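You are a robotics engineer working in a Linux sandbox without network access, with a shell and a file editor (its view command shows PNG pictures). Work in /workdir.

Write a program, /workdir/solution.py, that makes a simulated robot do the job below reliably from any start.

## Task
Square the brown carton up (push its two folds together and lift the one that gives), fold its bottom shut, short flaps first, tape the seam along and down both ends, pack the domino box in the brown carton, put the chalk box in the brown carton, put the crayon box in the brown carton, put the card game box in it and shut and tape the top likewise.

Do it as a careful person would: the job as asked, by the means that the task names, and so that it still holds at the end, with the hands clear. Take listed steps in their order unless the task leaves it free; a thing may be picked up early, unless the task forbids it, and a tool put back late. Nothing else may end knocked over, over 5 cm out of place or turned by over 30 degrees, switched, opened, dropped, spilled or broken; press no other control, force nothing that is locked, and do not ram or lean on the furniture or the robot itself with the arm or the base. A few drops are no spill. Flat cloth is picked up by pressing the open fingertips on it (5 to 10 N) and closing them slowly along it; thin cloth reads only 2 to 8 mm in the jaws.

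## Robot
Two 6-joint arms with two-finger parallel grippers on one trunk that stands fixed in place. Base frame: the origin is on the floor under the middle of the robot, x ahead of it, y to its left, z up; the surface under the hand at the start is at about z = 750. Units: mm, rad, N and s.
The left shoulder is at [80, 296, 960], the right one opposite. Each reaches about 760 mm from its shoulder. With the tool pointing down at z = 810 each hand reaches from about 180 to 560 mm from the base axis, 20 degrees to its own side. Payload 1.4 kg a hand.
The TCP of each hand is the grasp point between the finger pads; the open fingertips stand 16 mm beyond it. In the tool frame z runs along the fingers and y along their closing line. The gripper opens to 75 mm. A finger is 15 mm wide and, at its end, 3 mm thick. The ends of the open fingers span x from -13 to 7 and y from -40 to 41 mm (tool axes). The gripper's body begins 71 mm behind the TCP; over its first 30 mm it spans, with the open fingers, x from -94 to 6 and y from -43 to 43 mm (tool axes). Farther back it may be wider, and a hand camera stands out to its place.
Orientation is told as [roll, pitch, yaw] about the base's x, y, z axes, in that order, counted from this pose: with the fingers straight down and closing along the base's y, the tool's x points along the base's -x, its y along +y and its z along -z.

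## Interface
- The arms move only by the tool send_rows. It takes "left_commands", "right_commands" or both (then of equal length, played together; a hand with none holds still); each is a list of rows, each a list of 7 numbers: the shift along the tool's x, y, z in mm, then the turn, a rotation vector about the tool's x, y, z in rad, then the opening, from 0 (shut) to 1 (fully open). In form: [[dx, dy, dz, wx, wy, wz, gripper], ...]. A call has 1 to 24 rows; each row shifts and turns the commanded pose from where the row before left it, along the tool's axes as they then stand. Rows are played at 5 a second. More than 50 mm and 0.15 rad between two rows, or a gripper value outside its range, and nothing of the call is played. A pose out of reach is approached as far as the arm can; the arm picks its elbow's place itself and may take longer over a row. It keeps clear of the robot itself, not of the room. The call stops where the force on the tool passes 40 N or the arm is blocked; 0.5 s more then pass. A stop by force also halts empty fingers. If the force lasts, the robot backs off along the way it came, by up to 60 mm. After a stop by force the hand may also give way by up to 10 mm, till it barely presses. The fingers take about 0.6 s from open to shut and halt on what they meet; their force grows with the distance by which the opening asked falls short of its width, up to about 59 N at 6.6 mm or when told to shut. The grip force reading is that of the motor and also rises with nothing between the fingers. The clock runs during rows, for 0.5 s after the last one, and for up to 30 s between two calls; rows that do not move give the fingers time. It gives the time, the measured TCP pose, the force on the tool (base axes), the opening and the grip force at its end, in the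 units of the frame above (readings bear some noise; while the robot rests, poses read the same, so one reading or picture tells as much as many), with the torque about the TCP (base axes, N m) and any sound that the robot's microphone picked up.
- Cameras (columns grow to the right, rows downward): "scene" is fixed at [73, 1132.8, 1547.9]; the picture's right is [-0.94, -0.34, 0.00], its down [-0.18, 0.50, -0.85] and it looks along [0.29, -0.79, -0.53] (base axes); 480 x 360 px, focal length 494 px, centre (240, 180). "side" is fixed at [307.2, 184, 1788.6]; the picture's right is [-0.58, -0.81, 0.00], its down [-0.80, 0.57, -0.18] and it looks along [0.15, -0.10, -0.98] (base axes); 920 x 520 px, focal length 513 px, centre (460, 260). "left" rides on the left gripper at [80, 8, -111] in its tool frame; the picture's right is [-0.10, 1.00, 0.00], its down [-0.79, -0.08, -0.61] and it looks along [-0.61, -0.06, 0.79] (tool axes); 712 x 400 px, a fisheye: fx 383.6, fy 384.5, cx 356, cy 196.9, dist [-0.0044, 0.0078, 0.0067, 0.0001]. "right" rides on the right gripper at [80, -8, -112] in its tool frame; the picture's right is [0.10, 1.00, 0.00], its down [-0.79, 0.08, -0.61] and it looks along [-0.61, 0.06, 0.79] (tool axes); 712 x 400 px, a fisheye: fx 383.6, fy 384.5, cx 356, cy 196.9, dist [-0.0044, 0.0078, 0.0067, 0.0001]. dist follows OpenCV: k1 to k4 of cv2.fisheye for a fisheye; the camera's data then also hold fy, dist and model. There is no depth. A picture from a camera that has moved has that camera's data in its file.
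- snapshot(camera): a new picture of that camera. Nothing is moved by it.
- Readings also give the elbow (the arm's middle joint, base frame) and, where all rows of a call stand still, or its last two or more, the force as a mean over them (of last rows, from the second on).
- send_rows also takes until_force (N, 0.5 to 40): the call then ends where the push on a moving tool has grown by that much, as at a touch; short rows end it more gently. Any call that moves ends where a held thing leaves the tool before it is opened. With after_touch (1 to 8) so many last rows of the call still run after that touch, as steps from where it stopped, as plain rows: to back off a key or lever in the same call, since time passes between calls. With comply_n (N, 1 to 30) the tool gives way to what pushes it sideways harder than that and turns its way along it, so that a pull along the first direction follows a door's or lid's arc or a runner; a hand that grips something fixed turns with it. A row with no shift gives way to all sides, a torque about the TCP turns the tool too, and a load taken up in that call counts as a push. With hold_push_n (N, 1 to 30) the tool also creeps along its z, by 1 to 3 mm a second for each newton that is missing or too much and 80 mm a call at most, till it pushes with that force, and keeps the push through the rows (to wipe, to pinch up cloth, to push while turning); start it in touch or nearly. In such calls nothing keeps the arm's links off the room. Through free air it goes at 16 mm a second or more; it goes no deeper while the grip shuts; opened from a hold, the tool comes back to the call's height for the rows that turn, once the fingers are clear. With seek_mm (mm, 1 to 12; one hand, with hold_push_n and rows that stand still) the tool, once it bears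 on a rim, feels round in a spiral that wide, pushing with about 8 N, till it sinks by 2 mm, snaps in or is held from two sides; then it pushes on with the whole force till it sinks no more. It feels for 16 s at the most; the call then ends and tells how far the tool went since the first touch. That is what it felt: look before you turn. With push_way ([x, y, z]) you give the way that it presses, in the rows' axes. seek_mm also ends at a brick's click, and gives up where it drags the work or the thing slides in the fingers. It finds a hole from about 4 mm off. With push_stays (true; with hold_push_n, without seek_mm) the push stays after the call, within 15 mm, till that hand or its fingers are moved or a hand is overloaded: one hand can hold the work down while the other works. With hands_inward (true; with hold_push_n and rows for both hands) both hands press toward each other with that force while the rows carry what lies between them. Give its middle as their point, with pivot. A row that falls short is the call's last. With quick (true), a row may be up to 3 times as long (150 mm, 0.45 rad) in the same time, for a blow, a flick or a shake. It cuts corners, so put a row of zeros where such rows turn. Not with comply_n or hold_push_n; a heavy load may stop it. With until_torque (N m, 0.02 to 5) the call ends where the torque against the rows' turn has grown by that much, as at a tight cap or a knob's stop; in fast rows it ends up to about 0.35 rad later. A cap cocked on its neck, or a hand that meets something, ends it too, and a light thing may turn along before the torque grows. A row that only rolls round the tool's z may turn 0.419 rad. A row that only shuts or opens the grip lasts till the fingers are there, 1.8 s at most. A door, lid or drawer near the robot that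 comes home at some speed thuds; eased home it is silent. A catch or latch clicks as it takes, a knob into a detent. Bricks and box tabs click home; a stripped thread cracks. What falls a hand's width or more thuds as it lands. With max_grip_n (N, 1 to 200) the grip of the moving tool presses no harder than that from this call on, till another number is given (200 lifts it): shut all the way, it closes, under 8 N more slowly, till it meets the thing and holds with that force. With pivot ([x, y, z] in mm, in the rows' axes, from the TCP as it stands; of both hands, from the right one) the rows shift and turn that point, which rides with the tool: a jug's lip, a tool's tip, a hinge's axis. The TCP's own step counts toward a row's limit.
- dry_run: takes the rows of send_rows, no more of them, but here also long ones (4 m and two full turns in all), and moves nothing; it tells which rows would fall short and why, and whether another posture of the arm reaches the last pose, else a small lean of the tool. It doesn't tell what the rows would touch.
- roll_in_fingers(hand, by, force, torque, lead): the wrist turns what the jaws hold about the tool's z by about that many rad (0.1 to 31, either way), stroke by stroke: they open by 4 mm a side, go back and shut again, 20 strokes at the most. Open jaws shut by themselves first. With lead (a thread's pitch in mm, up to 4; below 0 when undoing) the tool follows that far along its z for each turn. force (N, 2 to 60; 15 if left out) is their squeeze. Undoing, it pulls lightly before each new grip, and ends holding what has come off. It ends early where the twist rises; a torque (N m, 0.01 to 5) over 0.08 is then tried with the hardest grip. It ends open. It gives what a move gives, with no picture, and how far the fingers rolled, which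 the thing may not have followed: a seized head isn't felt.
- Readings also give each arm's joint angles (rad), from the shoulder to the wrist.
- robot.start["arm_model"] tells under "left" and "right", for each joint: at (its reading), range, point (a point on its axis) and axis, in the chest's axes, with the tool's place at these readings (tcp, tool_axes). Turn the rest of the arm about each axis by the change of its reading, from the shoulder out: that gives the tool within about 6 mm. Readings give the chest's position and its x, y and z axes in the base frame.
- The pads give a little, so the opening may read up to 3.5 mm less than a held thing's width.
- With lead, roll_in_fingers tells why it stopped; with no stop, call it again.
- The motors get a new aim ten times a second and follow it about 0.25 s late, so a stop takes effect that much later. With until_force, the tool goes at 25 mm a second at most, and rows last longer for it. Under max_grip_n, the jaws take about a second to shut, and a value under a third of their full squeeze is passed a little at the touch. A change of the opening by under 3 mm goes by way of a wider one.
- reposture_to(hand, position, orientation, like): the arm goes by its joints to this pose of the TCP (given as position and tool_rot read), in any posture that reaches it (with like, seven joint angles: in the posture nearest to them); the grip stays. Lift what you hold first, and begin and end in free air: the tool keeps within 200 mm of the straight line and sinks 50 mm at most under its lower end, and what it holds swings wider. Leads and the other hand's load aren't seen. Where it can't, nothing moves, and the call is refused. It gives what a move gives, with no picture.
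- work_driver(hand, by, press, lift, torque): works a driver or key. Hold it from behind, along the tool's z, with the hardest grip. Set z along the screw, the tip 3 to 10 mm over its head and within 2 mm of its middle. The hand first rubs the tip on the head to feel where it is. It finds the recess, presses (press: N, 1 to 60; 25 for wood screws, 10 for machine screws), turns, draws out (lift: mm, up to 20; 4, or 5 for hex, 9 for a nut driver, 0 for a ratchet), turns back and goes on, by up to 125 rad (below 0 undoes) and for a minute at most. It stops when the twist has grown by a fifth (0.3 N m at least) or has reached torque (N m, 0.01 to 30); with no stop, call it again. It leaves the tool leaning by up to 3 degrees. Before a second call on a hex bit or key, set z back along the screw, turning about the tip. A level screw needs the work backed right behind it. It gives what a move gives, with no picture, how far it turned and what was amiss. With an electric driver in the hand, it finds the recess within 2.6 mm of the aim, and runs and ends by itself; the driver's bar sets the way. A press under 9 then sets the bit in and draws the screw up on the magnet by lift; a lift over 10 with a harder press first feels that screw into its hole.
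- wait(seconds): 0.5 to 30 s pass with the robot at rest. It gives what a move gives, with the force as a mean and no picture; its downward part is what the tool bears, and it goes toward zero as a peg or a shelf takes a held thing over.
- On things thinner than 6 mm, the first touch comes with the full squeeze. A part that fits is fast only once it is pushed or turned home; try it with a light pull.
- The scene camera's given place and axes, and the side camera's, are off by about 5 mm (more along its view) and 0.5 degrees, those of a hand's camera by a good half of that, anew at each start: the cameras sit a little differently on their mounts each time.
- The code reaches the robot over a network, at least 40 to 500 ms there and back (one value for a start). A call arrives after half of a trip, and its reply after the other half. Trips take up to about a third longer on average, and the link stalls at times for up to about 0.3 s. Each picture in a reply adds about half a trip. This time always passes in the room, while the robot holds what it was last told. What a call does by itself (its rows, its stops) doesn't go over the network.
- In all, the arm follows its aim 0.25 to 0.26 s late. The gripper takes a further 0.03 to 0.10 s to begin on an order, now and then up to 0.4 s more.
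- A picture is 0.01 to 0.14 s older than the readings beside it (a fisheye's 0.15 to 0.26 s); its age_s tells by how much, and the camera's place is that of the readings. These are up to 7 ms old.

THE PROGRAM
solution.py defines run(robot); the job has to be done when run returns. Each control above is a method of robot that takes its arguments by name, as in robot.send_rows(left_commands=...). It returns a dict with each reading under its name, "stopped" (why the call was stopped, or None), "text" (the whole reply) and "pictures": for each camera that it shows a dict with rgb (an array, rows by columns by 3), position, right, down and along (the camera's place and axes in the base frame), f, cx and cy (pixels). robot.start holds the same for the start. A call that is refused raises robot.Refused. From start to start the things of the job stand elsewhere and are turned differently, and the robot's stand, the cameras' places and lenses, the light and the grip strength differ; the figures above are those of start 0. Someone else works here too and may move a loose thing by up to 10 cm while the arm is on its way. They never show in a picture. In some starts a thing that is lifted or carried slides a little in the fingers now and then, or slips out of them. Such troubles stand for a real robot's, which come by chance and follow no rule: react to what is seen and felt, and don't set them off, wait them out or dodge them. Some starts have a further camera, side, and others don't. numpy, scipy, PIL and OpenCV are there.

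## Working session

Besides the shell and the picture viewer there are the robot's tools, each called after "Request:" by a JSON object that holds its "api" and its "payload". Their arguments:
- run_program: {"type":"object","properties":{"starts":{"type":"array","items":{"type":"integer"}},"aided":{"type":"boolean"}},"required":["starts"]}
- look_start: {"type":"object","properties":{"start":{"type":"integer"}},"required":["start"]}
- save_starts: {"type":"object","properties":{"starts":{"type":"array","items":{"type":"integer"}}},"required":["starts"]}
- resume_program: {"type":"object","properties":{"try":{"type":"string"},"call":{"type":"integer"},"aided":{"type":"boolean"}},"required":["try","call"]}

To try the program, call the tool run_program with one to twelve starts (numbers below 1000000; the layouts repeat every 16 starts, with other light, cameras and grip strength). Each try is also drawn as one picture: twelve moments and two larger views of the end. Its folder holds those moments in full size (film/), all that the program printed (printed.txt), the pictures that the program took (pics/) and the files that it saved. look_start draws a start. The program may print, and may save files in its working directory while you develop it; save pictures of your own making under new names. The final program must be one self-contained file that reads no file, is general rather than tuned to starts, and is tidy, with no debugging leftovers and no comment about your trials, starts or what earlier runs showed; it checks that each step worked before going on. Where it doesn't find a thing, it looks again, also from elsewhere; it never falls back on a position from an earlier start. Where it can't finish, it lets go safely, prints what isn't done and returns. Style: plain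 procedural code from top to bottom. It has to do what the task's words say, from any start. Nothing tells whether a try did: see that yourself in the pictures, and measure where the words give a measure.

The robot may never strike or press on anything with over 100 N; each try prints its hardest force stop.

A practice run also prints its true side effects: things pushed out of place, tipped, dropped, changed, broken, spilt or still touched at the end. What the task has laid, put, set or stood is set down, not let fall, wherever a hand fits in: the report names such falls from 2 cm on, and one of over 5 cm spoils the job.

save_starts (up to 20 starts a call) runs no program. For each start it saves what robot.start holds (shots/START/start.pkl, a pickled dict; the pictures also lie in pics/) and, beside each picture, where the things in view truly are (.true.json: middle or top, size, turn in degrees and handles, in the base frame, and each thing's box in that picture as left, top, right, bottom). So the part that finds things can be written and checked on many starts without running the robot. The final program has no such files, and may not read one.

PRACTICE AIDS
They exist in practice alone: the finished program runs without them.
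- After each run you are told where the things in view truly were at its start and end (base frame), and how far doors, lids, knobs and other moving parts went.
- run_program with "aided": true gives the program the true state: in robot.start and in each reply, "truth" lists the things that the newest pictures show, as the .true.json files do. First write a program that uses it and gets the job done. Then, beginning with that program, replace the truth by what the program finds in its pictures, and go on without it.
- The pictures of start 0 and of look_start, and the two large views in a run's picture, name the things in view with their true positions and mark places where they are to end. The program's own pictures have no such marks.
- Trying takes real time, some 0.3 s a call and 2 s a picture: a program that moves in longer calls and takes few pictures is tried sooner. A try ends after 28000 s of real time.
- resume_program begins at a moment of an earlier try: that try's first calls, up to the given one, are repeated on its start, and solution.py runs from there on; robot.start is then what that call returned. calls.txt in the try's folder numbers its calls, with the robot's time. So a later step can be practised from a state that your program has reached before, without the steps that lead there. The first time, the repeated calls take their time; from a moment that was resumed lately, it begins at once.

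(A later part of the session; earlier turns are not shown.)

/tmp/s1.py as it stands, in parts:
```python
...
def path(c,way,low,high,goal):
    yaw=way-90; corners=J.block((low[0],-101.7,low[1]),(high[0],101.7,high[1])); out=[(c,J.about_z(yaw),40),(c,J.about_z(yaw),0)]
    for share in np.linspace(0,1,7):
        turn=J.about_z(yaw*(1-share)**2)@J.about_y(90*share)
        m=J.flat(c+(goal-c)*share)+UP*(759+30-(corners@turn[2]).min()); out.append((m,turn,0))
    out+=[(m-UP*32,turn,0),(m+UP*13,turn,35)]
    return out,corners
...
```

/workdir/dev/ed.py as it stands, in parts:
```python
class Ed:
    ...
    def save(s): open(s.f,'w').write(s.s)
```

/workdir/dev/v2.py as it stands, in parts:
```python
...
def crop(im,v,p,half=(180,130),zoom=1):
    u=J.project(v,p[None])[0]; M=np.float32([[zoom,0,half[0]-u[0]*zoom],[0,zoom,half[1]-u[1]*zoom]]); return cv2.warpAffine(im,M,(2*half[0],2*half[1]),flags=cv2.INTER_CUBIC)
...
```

View /workdir/runs/074_start167/film.png

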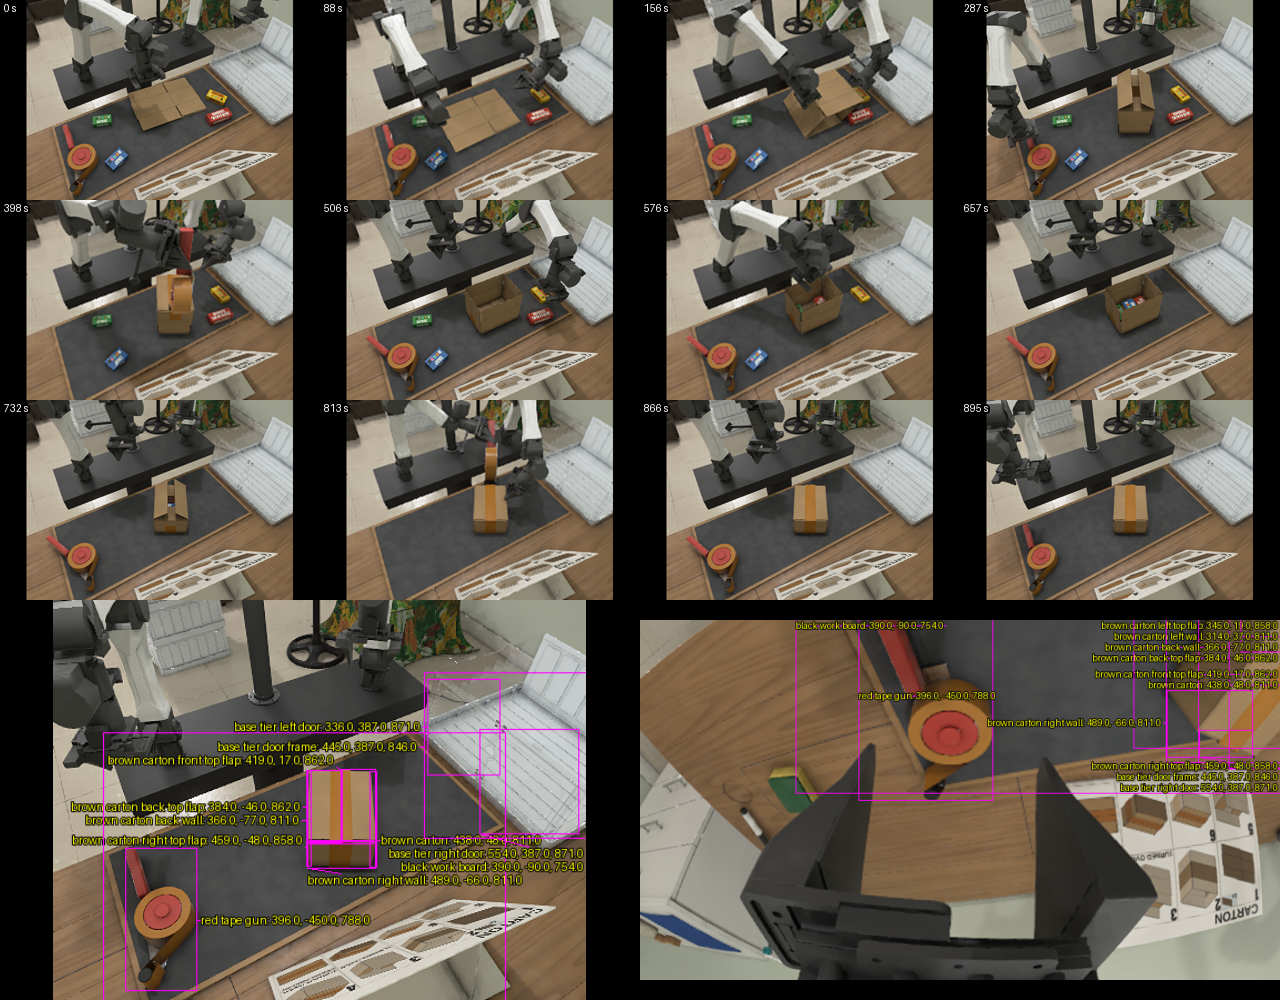

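```bash
cd /workdir; python3 - <<'E'
from PIL import Image, ImageDraw
import glob,os
S=[160,161,162,163,165,166,167,168,169,171,175]
W=Image.new('RGB',(4*480,3*360))
for i,s in enumerate(S):
    d=f'runs/074_start{s}/'
    im=Image.open(sorted(glob.glob(d+'pics/*_scene.png'))[-1]).resize((480,360))
    ImageDraw.Draw(im).text((4,4),str(s),fill=(255,255,0))
    W.paste(im,(i%4*480,i//4*360))
W.save('v/end074.png')
E
```

```text
(no output)
```

View /workdir/v/end074.png

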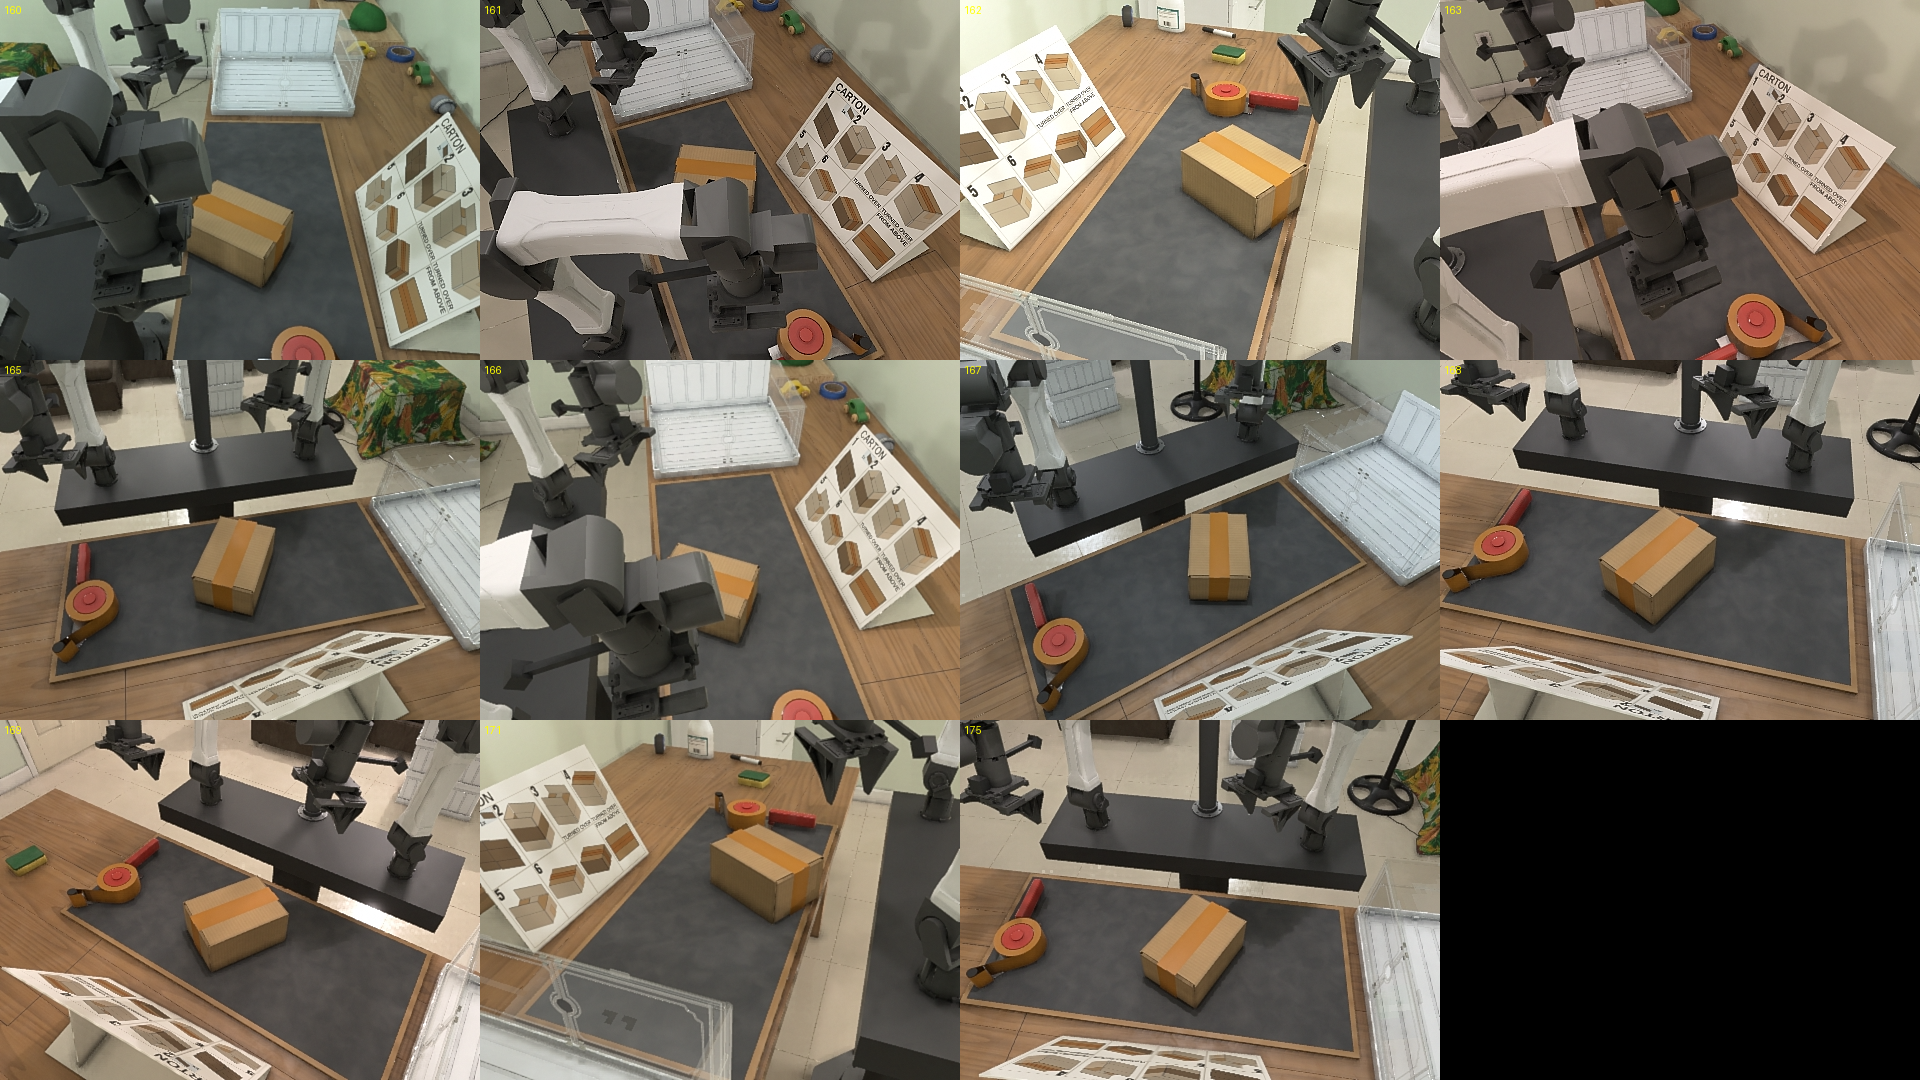

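```bash
cd /workdir; python3 - <<'E'
from PIL import Image, ImageDraw
import glob,os,re
S=[160,161,162,163,165,166,167,168,169,171,175]
W=Image.new('RGB',(6*320,8*190))
for i,s in enumerate(S):
    d=f'runs/074_start{s}/pics/'
    P=sorted(glob.glob(d+'*.png'),key=lambda p:int(os.path.basename(p).split('_')[0]))
    n=[int(os.path.basename(p).split('_')[0]) for p in P]
    lone=[k for k,p in enumerate(P) if p.endswith('right.png') and (k==0 or n[k]-n[k-1]>1) and (k==len(P)-1 or n[k+1]-n[k]>1)]
    print(s,[n[k] for k in lone])
    use=[lone[0],lone[-1]]
    for j,k in enumerate(use):
        sc=[p for p in P[:k] if p.endswith('scene.png')][-1]
        a=Image.open(P[k]).resize((338,190)).crop((9,0,329,190))
        b=Image.open(sc).resize((320,240)).crop((0,30,320,220))
        ImageDraw.Draw(a).text((4,4),f'{s} {"bottom" if j==0 else "top"}',fill=(255,255,0))
        W.paste(a,(i%6*320,(i//6*4+2*j)*190)); W.paste(b,(i%6*320,(i//6*4+2*j+1)*190))
W.save('v/tape074.png')
E
```

```text
160 [368, 660]
161 [19, 35, 268, 577]
162 [342, 645]
163 [11, 19, 105, 343, 647]
165 [369, 668]
166 [263, 337, 592, 757]
167 [303, 604]
168 [290, 590]
169 [297, 649]
171 [279, 595]
175 [363, 664]
```

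View /workdir/v/tape074.png

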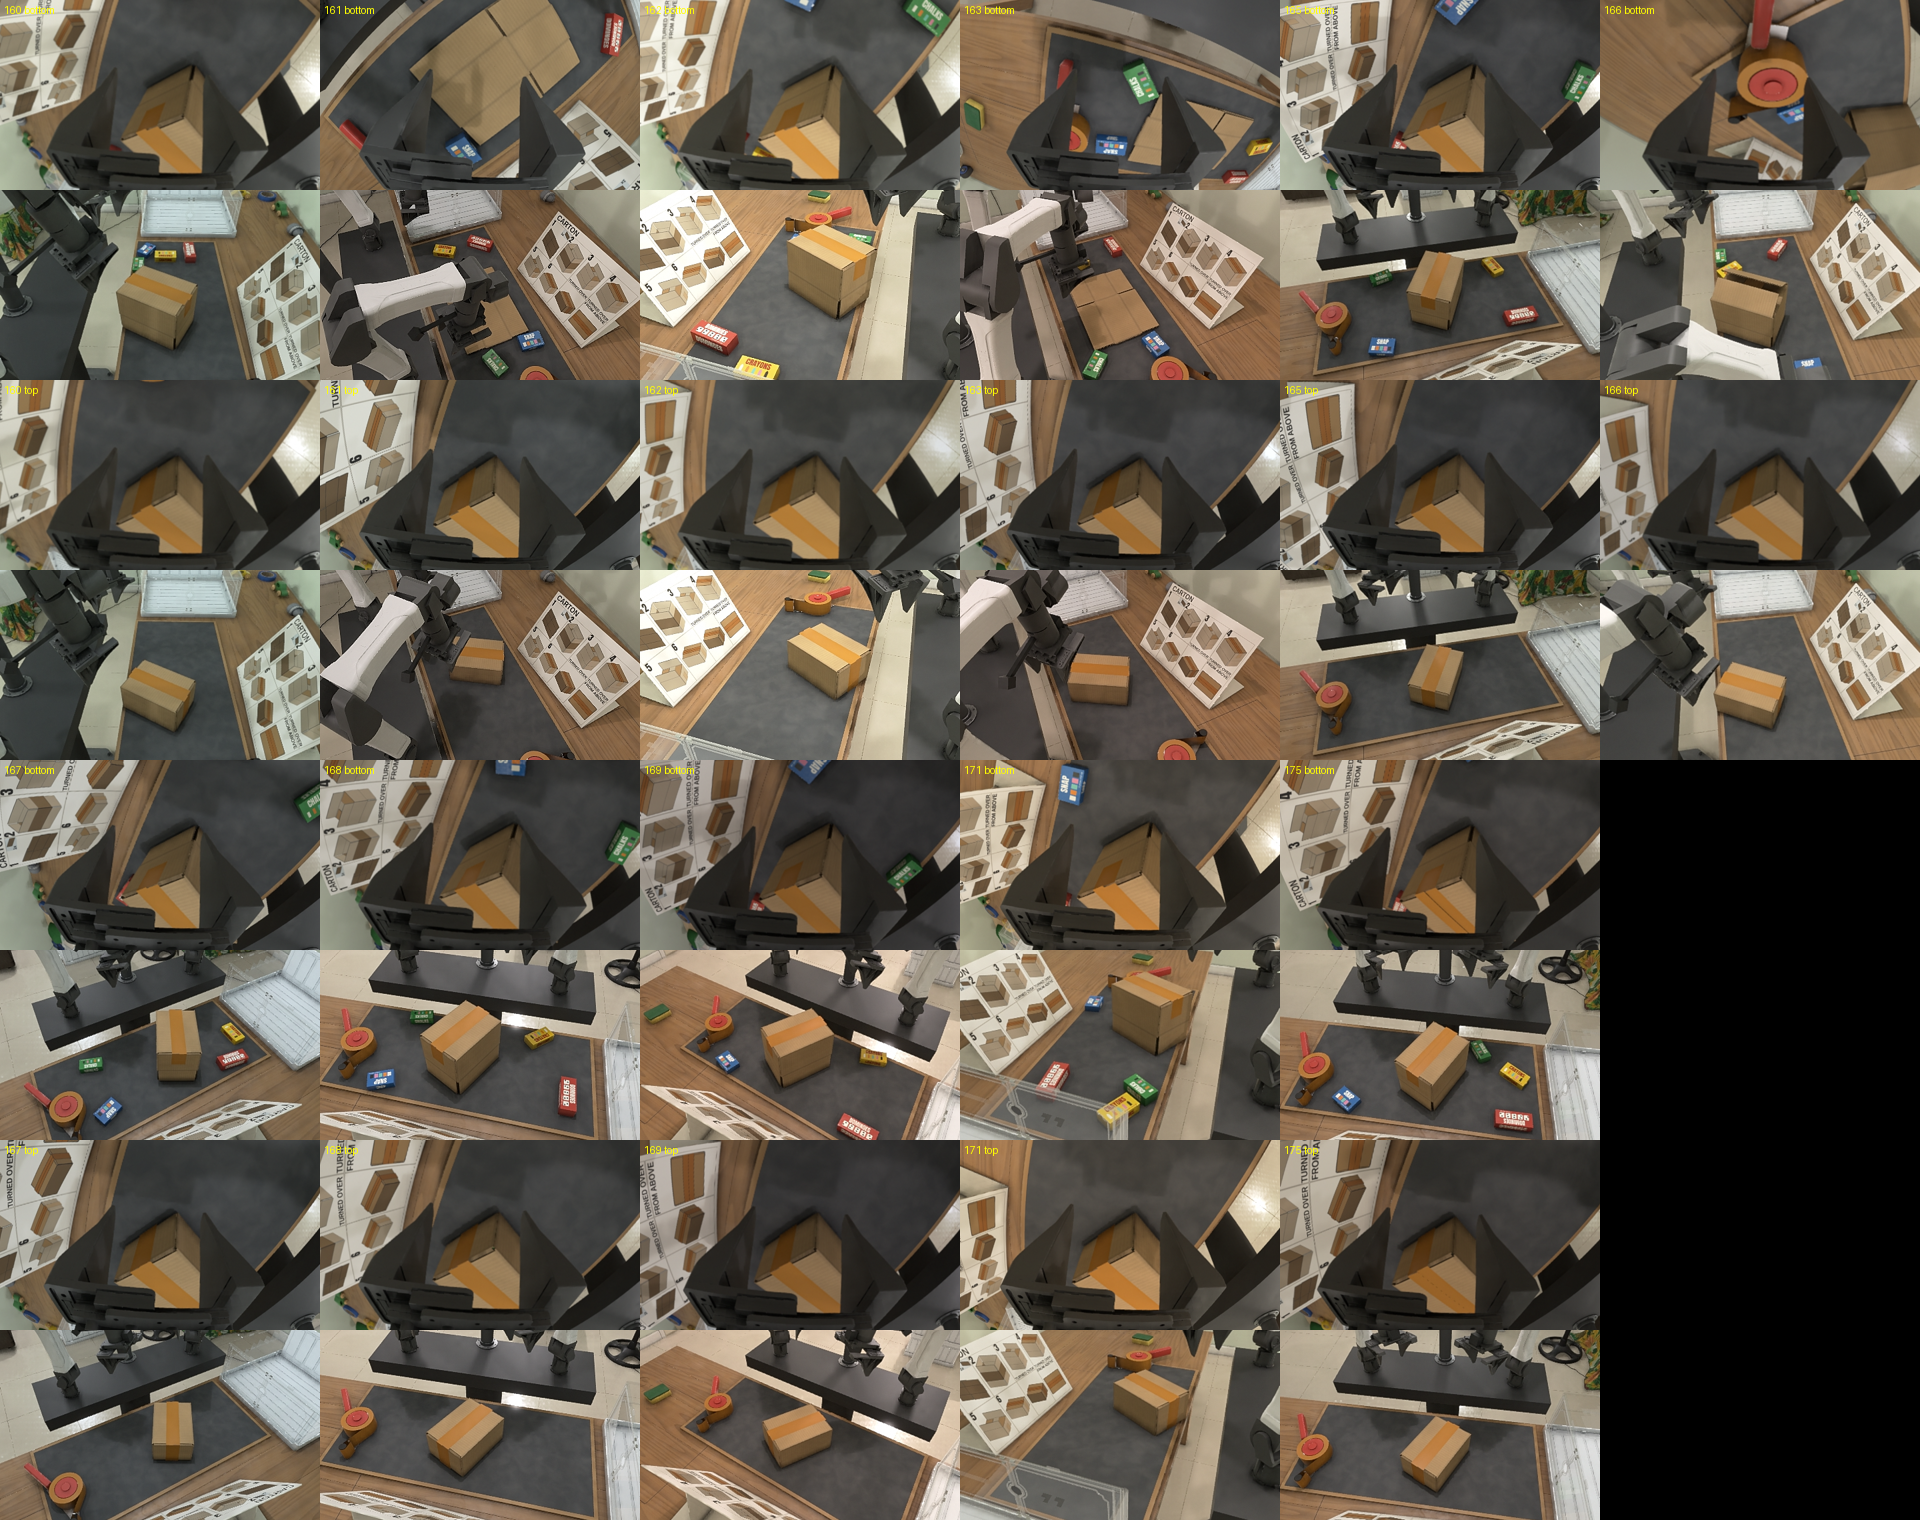

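```bash
cd /workdir; grep -n "^def \|^[A-Z_]* = " src/b_vision.py | cut -c1-110 | tr '\n' ';' | cut -c1-7000; echo; cat dev/aid.py
```

```text
3:def project(view, points):;15:def sample(image, pixels):;22:def robot_parts(camera):;41:def camera_place(camera, picture):;56:def shifted_camera(position, turn, error):;60:def corrected(view, error):;66:def as_view(camera, picture):;91:def look(cameras=CAMERAS):;98:def lookouts(cameras=CAMERAS):;109:def look_round(found, complaint):;117:def likeness(view, colour):;128:def placed(faces, x, y, yaw):;132:def walls(ring, low, high):;137:def cuboid(low, high):;142:def disc(centre, radius):;147:def spread_over(faces, spacing):;156:def lead_of(faces, origin, points):;168:def edge_marks(faces, spacing):;180:def marked(faces, marks):;186:def match_edges(view, faces, marks, colour, reach, screen):;222:def fit(views, parts, guess, spread, reaches, screen=NO_SHAPE, faults=None):;265:def search(views, maps, points, weights, xs, ys, yaws):;276:def around(middle, reach, step):;282:def mat_faces(room=0.):;287:def mat_part():;292:def calibrate(views, parts, guess, spread, reaches):;307:def find_board(views):;317:def on_whole_board(step, beyond=20):;322:def near(centre, reach, step):;328:def box_faces(length, width, height):;332:def gun_faces():;340:def lying(points, hub, yaw):;346:def hide(view, faces):;355:def filled(mask):;364:def locate_box(views, name, places):;389:def find_box(name):;393:def see_box(name, hand):;397:def locate_gun(views, places):;416:def find_gun():;421:def see_gun():;425:def handle_stays():;434:def carton_faces(corner=90., upper=(0, 0, 0, 0), thickness=2.):;450:def tube_faces(x, y, yaw, angle):;456:def side_faces(x, y, way):;461:def standing_faces(level, x, y, way, corner, *flaps):;466:def is_shut(flaps):;470:def carton_family(posture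):;479:def best_place(views, faces, places, yaws):;486:def fit_carton(views, posture, guess, reaches=(28, 20, 12, 7, 4)):;494:def refit_flaps(views, level, numbers):;512:def note_carton(posture, numbers):;527:def locate_carton(views, postures):;553:def see_carton(*postures):;557:def tube_stays():;564:def see_taped_carton(level):;573:def roller_error(level):;589:def colour_share(views, colour, points):;596:def recalibrate(views):;608:def locate_things(views):;618:def survey():;

"""dev wrapper: builds the job from src/, adds logging, checkpoints, and checks vision against the truth"""
import sys,pickle,os,types,time,copy
sys.path.insert(0,'/workdir/dev')
import numpy as np, cv2, lib, steps
from kin import *
cv2.setNumThreads(1)
np.set_printoptions(precision=1,suppress=True,linewidth=200)
FILES=('a_motion.py','b_vision.py','c_steps.py')
SUBS=[]
def build(vision=True):
    J=types.ModuleType('job')
    for f in FILES:
        s=open(f'/workdir/src/{f}').read()
        for a,b in SUBS: s=s.replace(a,b)
        exec(compile(s,f,'exec'),J.__dict__)
    return J
class Spy:
    def __init__(s,r,n=0): s.r=r; s.start=r.start; s.n=n; s.last=r.start; s.truth={}; s.pics=[]; s.cur={}; s.fresh={}; s.shots={}; s.note(r.start)
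    def note(s,r):
        if 'left_position' in r: s.last=r
        for t in r.get('truth') or []: s.truth[t['name']]=s.fresh[t['name']]=t
        s.cur={t['name']:t for t in r.get('truth') or []} or s.cur
    def T(s): return s.cur
    @property
    def Refused(s): return getattr(s.r,'Refused',KeyError)
    def __getattr__(s,k):
        def f(**kw):
            try: r=getattr(s.r,k)(**kw)
            finally: s.n+=1
            s.note(r)
            if k=='snapshot': s.shots[kw['camera']]={**{a:b for a,b in r['pictures'][kw['camera']].items() if a!='rgb'},'call':s.n}
            s.hook(k,kw,r)
            return r
        return f
class TT:
    def __init__(s,t): s.t=t
    def T(s): return s.t
def fmt(v,n=0): return ' '.join(f'{x:.{n}f}' for x in v)
def state(spy):
    T=spy.T(); o=steps.cpose(spy) if T else None; g=lambda n:(f"{T['brown carton '+n]['now']:.0f}" if 'brown carton '+n in T else '?')
    if o is None: return ''
    return f"C {fmt(o[0])} top {o[1][0,0]:.2f} {o[1][1,0]:.2f} {o[1][2,0]:.2f} az {degrees(atan2(o[1][1,1],o[1][0,1]))%180:.0f} th {o[2]:.0f} b "+' '.join(g(k+' bottom flap') for k in('left','right','front','back'))+' t '+' '.join(g(k+' top flap') for k in('left','right','front','back'))
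def callers(depth=1):
    f=sys._getframe(depth); names=[]
    while f:
        if f.f_code.co_filename in FILES[1:] and not f.f_code.co_name.startswith(('<','attempt','look_round')): names.append(f'{f.f_code.co_name}:{f.f_lineno}')
        f=f.f_back
    return names
def true_gun(J,T):
    g=T['red tape gun']; return J.flat(np.array(g['centre'])+Rz(radians(g['yaw']))@V(31,7.5,0)),g['yaw']
def true_carton(J,T,allT):
    """posture and numbers"""
    o=steps.cpose(TT(T)) or steps.cpose(TT(allT)); c,R,th=o
    g=lambda n,end:allT.get(f'brown carton {n} {end} flap',{'now':0})['now']
    a=degrees(atan2(R[1,1],R[0,1]))%180
    if abs(R[2,0])>0.7:
        end='bottom' if R[2,0]<0 else 'top'
        return (J.BOTTOM_UP_Z if R[2,0]<0 else J.UPRIGHT_Z),[*c[:2],a,th,g('front',end),g('left',end),g('back',end),g('right',end)]
    if max(g('front','bottom'),g('back','bottom'))>60: return J.ON_SIDE,[*c[:2],a]
    return J.LYING,[*(c-R@V(0,-70*cos(radians(th)),70*sin(radians(th))))[:2],a-90,th]
def fake_layer(J,spy):
    W=J.world
    def survey():
        for _ in zip(range(4),J.lookouts()): pass
        import lay; k=int(os.environ['LAY'])%16; W['board']=V(*lay.BOARD[k],0),0.
        T={**lay.truth(k+16),**lay.truth(k)}; T.setdefault('red tape gun',{'centre':[lay.BOARD[k][0]+9,lay.BOARD[k][1]-360,788],'yaw':0})
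        for n in J.BOXES: W['boxes'][n]=J.flat(T[n]['centre']),T[n]['yaw']
        W['gun']=true_gun(J,T); t=T['brown carton inside']; y=t['yaw']+90; J.note_carton(J.LYING,[*(np.array(t['top'])+Rz(radians(y))@V(45,0,0))[:2],y,0.])
        rng=np.random.default_rng(int(os.environ['LAY']))
        for h in J.HANDS: W['faults'][h]=J.HAND_FAULTS*rng.normal(size=12)*float(os.environ.get('OFF',0)); J.accept_pose(h,1.)
    def see_carton(p,*others):
        if p==J.LYING: J.note_carton(p,[*W['tube'][0][:2],*W['tube'][1:]])
        else: J.note_carton(p,[*W['carton'][0][:2],W['carton'][1]]+([] if p==J.ON_SIDE else [89,*W['flaps'][p]]))
        return []
    put=J.set_box_down
    def set_box_down(hand,aim):
        f=sys._getframe(1).f_locals; W['boxes'][f['name']]=f['centre'],f['yaw']; put(hand,aim)
    yes=lambda *a:True
    J.__dict__.update(look=lambda *a:[],survey=survey,see_carton=see_carton,tube_stays=yes,see_box=yes,find_box=yes,see_gun=yes,find_gun=yes,handle_stays=yes,
                      roller_error=lambda v:0.,see_taped_carton=lambda level:(W['flaps'].update({level:J.SHUT}),see_carton(level))[1],colour_share=lambda *a:1.,set_box_down=set_box_down)
def shadow_layer(J,spy,mend):
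    W=J.world; O=dict(J.__dict__); out=open('vis.txt','w'); aided=bool(spy.truth)
    def say(what,bad,*t):
        d=W.pop('debug',None); d=str(d) if d is None or isinstance(d,(list,tuple)) else f'{d:.2f}'
        d=__import__('re').sub(r'np.float64|array| ','',__import__('re').sub(r'(\.\d\d)\d+',r'\1',d))
        print(len(spy.pics)-1,f'c{spy.n}','FAIL' if bad else 'ok',what,*t,d[:110],f'cpu{time.process_time()-clock[0]:.0f}',file=out,flush=True); clock[0]=time.process_time()
    clock=[time.process_time()]
    def look(*a):
        spy.fresh={}; spy.shots={}; views=O['look'](*a)
        spy.pics.append(dict(tag='<'.join(n.split(':')[0] for n in callers()[:4]),n=spy.n,pics=spy.shots,truth=dict(spy.fresh),alltruth=dict(spy.truth),world=copy.deepcopy(W),
                             held=copy.deepcopy(J.arms['held']),reply={k:v for k,v in spy.last.items() if k not in('pictures','truth')}))
        pickle.dump(spy.pics,open('looks.pkl','wb'))
        return views
    def find_board(views):
        ok=O['find_board'](views); say('board',not ok,*( [fmt(W['board'][0][:2],1),fmt([W['board'][1]],1)]+[fmt(W['faults'][h][6:],1)+' |' for h in J.HANDS] if ok else [])); return ok
    def locate_carton(views,postures):
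        ok=O['locate_carton'](views,postures); p=W.get('posture')
        got=[] if not ok else [*W['tube'][0][:2],*W['tube'][1:]] if p==J.LYING else [*W['carton'][0][:2],W['carton'][1],*W['flaps'][p]]
        if not aided: say(f'carton {p}',not ok,fmt(got)); return ok
        tp,tn=true_carton(J,spy.fresh,spy.truth); e=[got[0]-tn[0],got[1]-tn[1],J.wrapped(got[2]-tn[2],180)] if ok else [0,0,0]
        bad=not ok or p!=tp or hypot(*e[:2])>13 or abs(e[2])>4
        if ok and p==tp==J.LYING: e.append(got[3]-tn[3]); bad|=abs(e[3])>6
        fl=''
        if ok and p==tp and len(tn)>4:
            fl=f'flaps {fmt(got[3:])} true {fmt(tn[4:])}'; bad|=max(abs(min(got[3+k::2])-min(tn[4+k::2])) for k in(0,1))>14
        say(f'carton {p}'+(f' true {tp}' if p!=tp else ''),bad,'e',fmt(e,1),fl)
        if bad and mend and tp in postures: J.note_carton(tp,tn); return True
        return ok
    def locate_box(views,name,places):
        ok=O['locate_box'](views,name,places)
        if not aided or name not in spy.truth: say(name,not ok,*([fmt([*W['boxes'][name][0][:2],W['boxes'][name][1]]),W['sizes'][name]] if ok else [])); return ok
        t=spy.truth[name]; true=J.flat(t['centre']),t['yaw']; e=[*(W['boxes'][name][0]-true[0])[:2],J.wrapped(W['boxes'][name][1]-true[1],180)] if ok else [0,0,0]
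        flat=t.get('tilt',0)<10; bad=not ok or hypot(*e[:2])>7 or abs(e[2])>7 or flat!=(W['sizes'][name]==J.BOXES[name])
        say(name+' '+callers()[0].split(':')[0],bad,'e',fmt(e,1),'' if flat else f"tilt {t['tilt']}")
        if bad and mend and flat: W['boxes'][name]=true; W['sizes'][name]=J.BOXES[name]; return True
        return ok
    def locate_gun(views,places):
        ok=O['locate_gun'](views,places)
        if not aided or 'red tape gun' not in spy.truth: say('gun',not ok,*([fmt([*W['gun'][0][:2],W['gun'][1]])] if ok else [])); return ok
        true=true_gun(J,spy.truth); e=[*(W['gun'][0]-true[0])[:2],J.wrapped(W['gun'][1]-true[1])] if ok else [0,0,0]; bad=not ok or hypot(*e[:2])>10 or abs(e[2])>5
        say('gun',bad,'e',fmt(e,1))
        if bad and mend: W['gun']=true; return True
        return ok
    def roller_error(level):
        got=O['roller_error'](level); true=got
        if aided:
            rim,al,ac=J.carton_axes(level); tc=true_carton(J,spy.fresh,spy.truth)[1]
            true=J.heading(tc[2]-90)@(lib.true_gun(spy.truth['red tape gun'],J.pose('right')[1]@J.gun_grip(1,15)[1].T)[0]-V(tc[0],tc[1],0))-ac@(J.roller_position()-rim)-4
        say('roller',abs(got-true)>5 or abs(got)>18,f'{got:.0f} true {true:.1f}'); return got
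    def check(name,truth):
        def f(*a):
            got=O[name](*a); t=truth(*a) if aided else True; say(name,got!=t,got); return t if mend and aided else got
        return f
    def tube_true(): tn=true_carton(J,spy.fresh,spy.truth)[1]; return bool(np.linalg.norm(tn[:2]-W['tube'][0][:2])<15)
    def taped(level): return min(spy.truth[f"brown carton {n} {'bottom' if level==J.BOTTOM_UP_Z else 'top'} flap"]['now'] for n in('front','back'))>80
    def packed(name): return bool(J.gap(J.flat(np.array(spy.truth[name]['centre']))[None],(*W['carton'],(200,140)))<0)
    off=J.back_off
    def back_off():
        say('back_off',True,repr(sys.exc_info()[1])[:150],'<'.join(f'{f.name}:{f.lineno}' for f in __import__('traceback').extract_tb(sys.exc_info()[2])[::-1] if f.filename==FILES[2])[:80]); off()
    J.__dict__.update(look=look,find_board=find_board,locate_carton=locate_carton,locate_box=locate_box,locate_gun=locate_gun,roller_error=roller_error,back_off=back_off,
        tube_stays=check('tube_stays',tube_true),handle_stays=check('handle_stays',lambda:bool(np.linalg.norm(true_gun(J,spy.truth)[0]-W['gun'][0])<12)),
        is_taped=check('is_taped',taped),is_packed=check('is_packed',packed))
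def make(mend=True,frm=None,steps_=None,patch=None):
    """frm=(run,step): go on from that run's checkpoint"""
    def run(robot):
        fake=type(robot).__name__=='Fake2'; J=build(); spy=Spy(robot); J.begin(spy); first=0; marks={}
        fake_layer(J,spy) if fake else shadow_layer(J,spy,mend)
        if frm:
            marks=pickle.load(open(f'/workdir/runs/{frm[0]}/marks.pkl','rb')); m=marks[frm[1]]; first=frm[1]; marks={k:v for k,v in marks.items() if k<first}
            J.world.update(m['world']); J.arms.update(m['arms']); spy.n=m['n']; spy.truth={**m['truth'],**spy.truth}
        if patch: patch(J,spy)
        out=open('trace.txt','w')
        def hook(k,kw,r):
            if fake: return robot.check(J,k,kw)
            if k=='snapshot': return
            names=callers(); hs=[h for h in J.HANDS if h+'_commands' in kw or kw.get('hand')==h]; J.arms['reply']=r
            goal={**{h:J.arms['aim'][h] for h in hs},**{h:w[-1] for h,w in sys._getframe(2).f_locals.get('rows',{}).items()}}
            s=f"{spy.n} t{r['clock']:.0f} {'REPOSTURE '*(k=='reposture_to')}{'<'.join(names[:2])} "+' '.join(f"{h[0]}[{fmt(J.pose(h)[0]-goal[h][0])} F {fmt(r[h+'_wrist_force'])} w{J.jaw_width(h):.0f}]" for h in hs)+' | '+state(spy)
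            g=spy.T().get('red tape gun')
            if g and J.arms['load']['right'] and J.world['carton'] and any(n.startswith('run_tape') for n in names):
                o=steps.cpose(spy); e=J.heading(J.world['carton'][1]); A=np.array([e,np.cross(e,lib.UP),lib.UP])
                if o: s+=' roller '+fmt(A@(lib.true_gun(g,J.pose('right')[1]@J.gun_grip(1,15)[1].T)[0]-o[0]-lib.UP*52.3))
            for n in list(J.BOXES)+['red tape gun']*(not J.arms['load']['right']):
                if n in spy.T():
                    t=spy.T()[n]
                    if np.abs(np.array(t['centre'])-seen.get(n,0)).max()>1.5: s+=f" {n[:4]} {fmt(t['centre'])} y{t['yaw']:.0f} t{t.get('tilt',0):.0f}"
                    seen[n]=np.array(t['centre'])
            s+=' '+' '.join(l[:150] for l in r['text'].split('\n') if l.startswith(('heard','stopped')) or 'reach' in l)
            print(s,file=out,flush=True)
        seen={}; spy.hook=hook
        def marked(i,step):
            def f():
                marks[i]=dict(n=spy.n,world=copy.deepcopy(J.world),arms={k:copy.deepcopy(v) for k,v in J.arms.items() if k not in('robot','reply')},truth=copy.deepcopy(spy.truth),reply={k:v for k,v in spy.last.items() if k!='pictures'})
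                pickle.dump(marks,open('marks.pkl','wb')); print('STEP',i,'call',spy.n,'t',spy.last['clock'],file=out,flush=True)
                try: step()
                except J.Trouble:
                    if fake: print(''.join(__import__('traceback').format_exc().splitlines(True)[-7:]))
                    raise
            return f
        job=J.JOB+[('end',lambda:None)]
        J.JOB[:]=[(w,marked(i,step if i<(steps_ or 99) else lambda:None)) for i,(w,step) in enumerate(job) if first<=i<=(steps_ or 99)]
        J.begin=lambda r:None
        if fake:
            off=J.back_off
            def back_off(): print('# back_off',repr(sys.exc_info()[1]),[f'{f.name}:{f.lineno}' for f in __import__('traceback').extract_tb(sys.exc_info()[2]) if f.filename==FILES[2]][-2:]); off()
            J.back_off=back_off
        J.run(spy)
        if not fake: print('t',spy.last['clock'],'cpu',round(time.process_time()),'MB',__import__('resource').getrusage(0).ru_maxrss//1024,state(spy))
    return run
def exp(run_,call,fn,mend=False):
    """go on from a look of an earlier run (resume at the call number of its last snapshot) with fn(J,spy)"""
    def patch(J,spy):
        L=[l for l in pickle.load(open(f'/workdir/runs/{run_}/looks.pkl','rb')) if l['n']<=call][-1]
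        J.world.update(L['world']); spy.n=call; spy.truth={**L['alltruth'],**spy.truth}
        J.arms['reply']=spy.last={**L['reply'],**{k:v for k,v in spy.start.items() if k!='pictures'}}; J.arms['cameras']=list({c for l in pickle.load(open(f'/workdir/runs/{run_}/looks.pkl','rb')) for c in l['pics']})
        for h in J.HANDS: J.accept_pose(h,1.)
        J.arms['astray']=set(J.HANDS)
        def step():
            for h in J.HANDS: J.regain_pose(h)
            fn(J,spy)
        J.JOB[:]=[('exp',step)]
    return make(mend,None,None,patch)
def foreign(run_,step_,fn,call=0):
    """go on in a try that has no log, with the world from another try's checkpoint"""
    def patch(J,spy):
        m=pickle.load(open(f'/workdir/runs/{run_}/marks.pkl','rb'))[step_]
        J.world.update(m['world']); spy.n=call; spy.truth={**m['truth'],**spy.truth}; J.arms['cameras']=m['arms']['cameras']
        def step():
            J.dwell(0.5)
            for h in J.HANDS: J.accept_pose(h,1.)
            J.arms['astray']=set(J.HANDS)
            for h in J.HANDS: J.regain_pose(h)
            fn(J,spy)
        J.JOB[:]=[('exp',step)]
    return make(False,None,None,patch)
```

```bash
cd /workdir; python3 - <<'E'
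from PIL import Image, ImageDraw
import glob,os,re
W=Image.new('RGB',(3*480,270+360))
for i,(s,m) in enumerate([(161,268),(163,343),(166,337)]):
    d=f'runs/074_start{s}/pics/'
    P=sorted(glob.glob(d+'*.png'),key=lambda p:int(os.path.basename(p).split('_')[0]))
    k=[j for j,p in enumerate(P) if os.path.basename(p).startswith(f'{m}_')][0]
    sc=[p for p in P[:k] if p.endswith('scene.png')][-1]
    W.paste(Image.open(P[k]).resize((480,270)),(i*480,0)); W.paste(Image.open(sc).resize((480,360)),(i*480,270))
W.save('v/tape074b.png')
E
```

```text
(no output)
```

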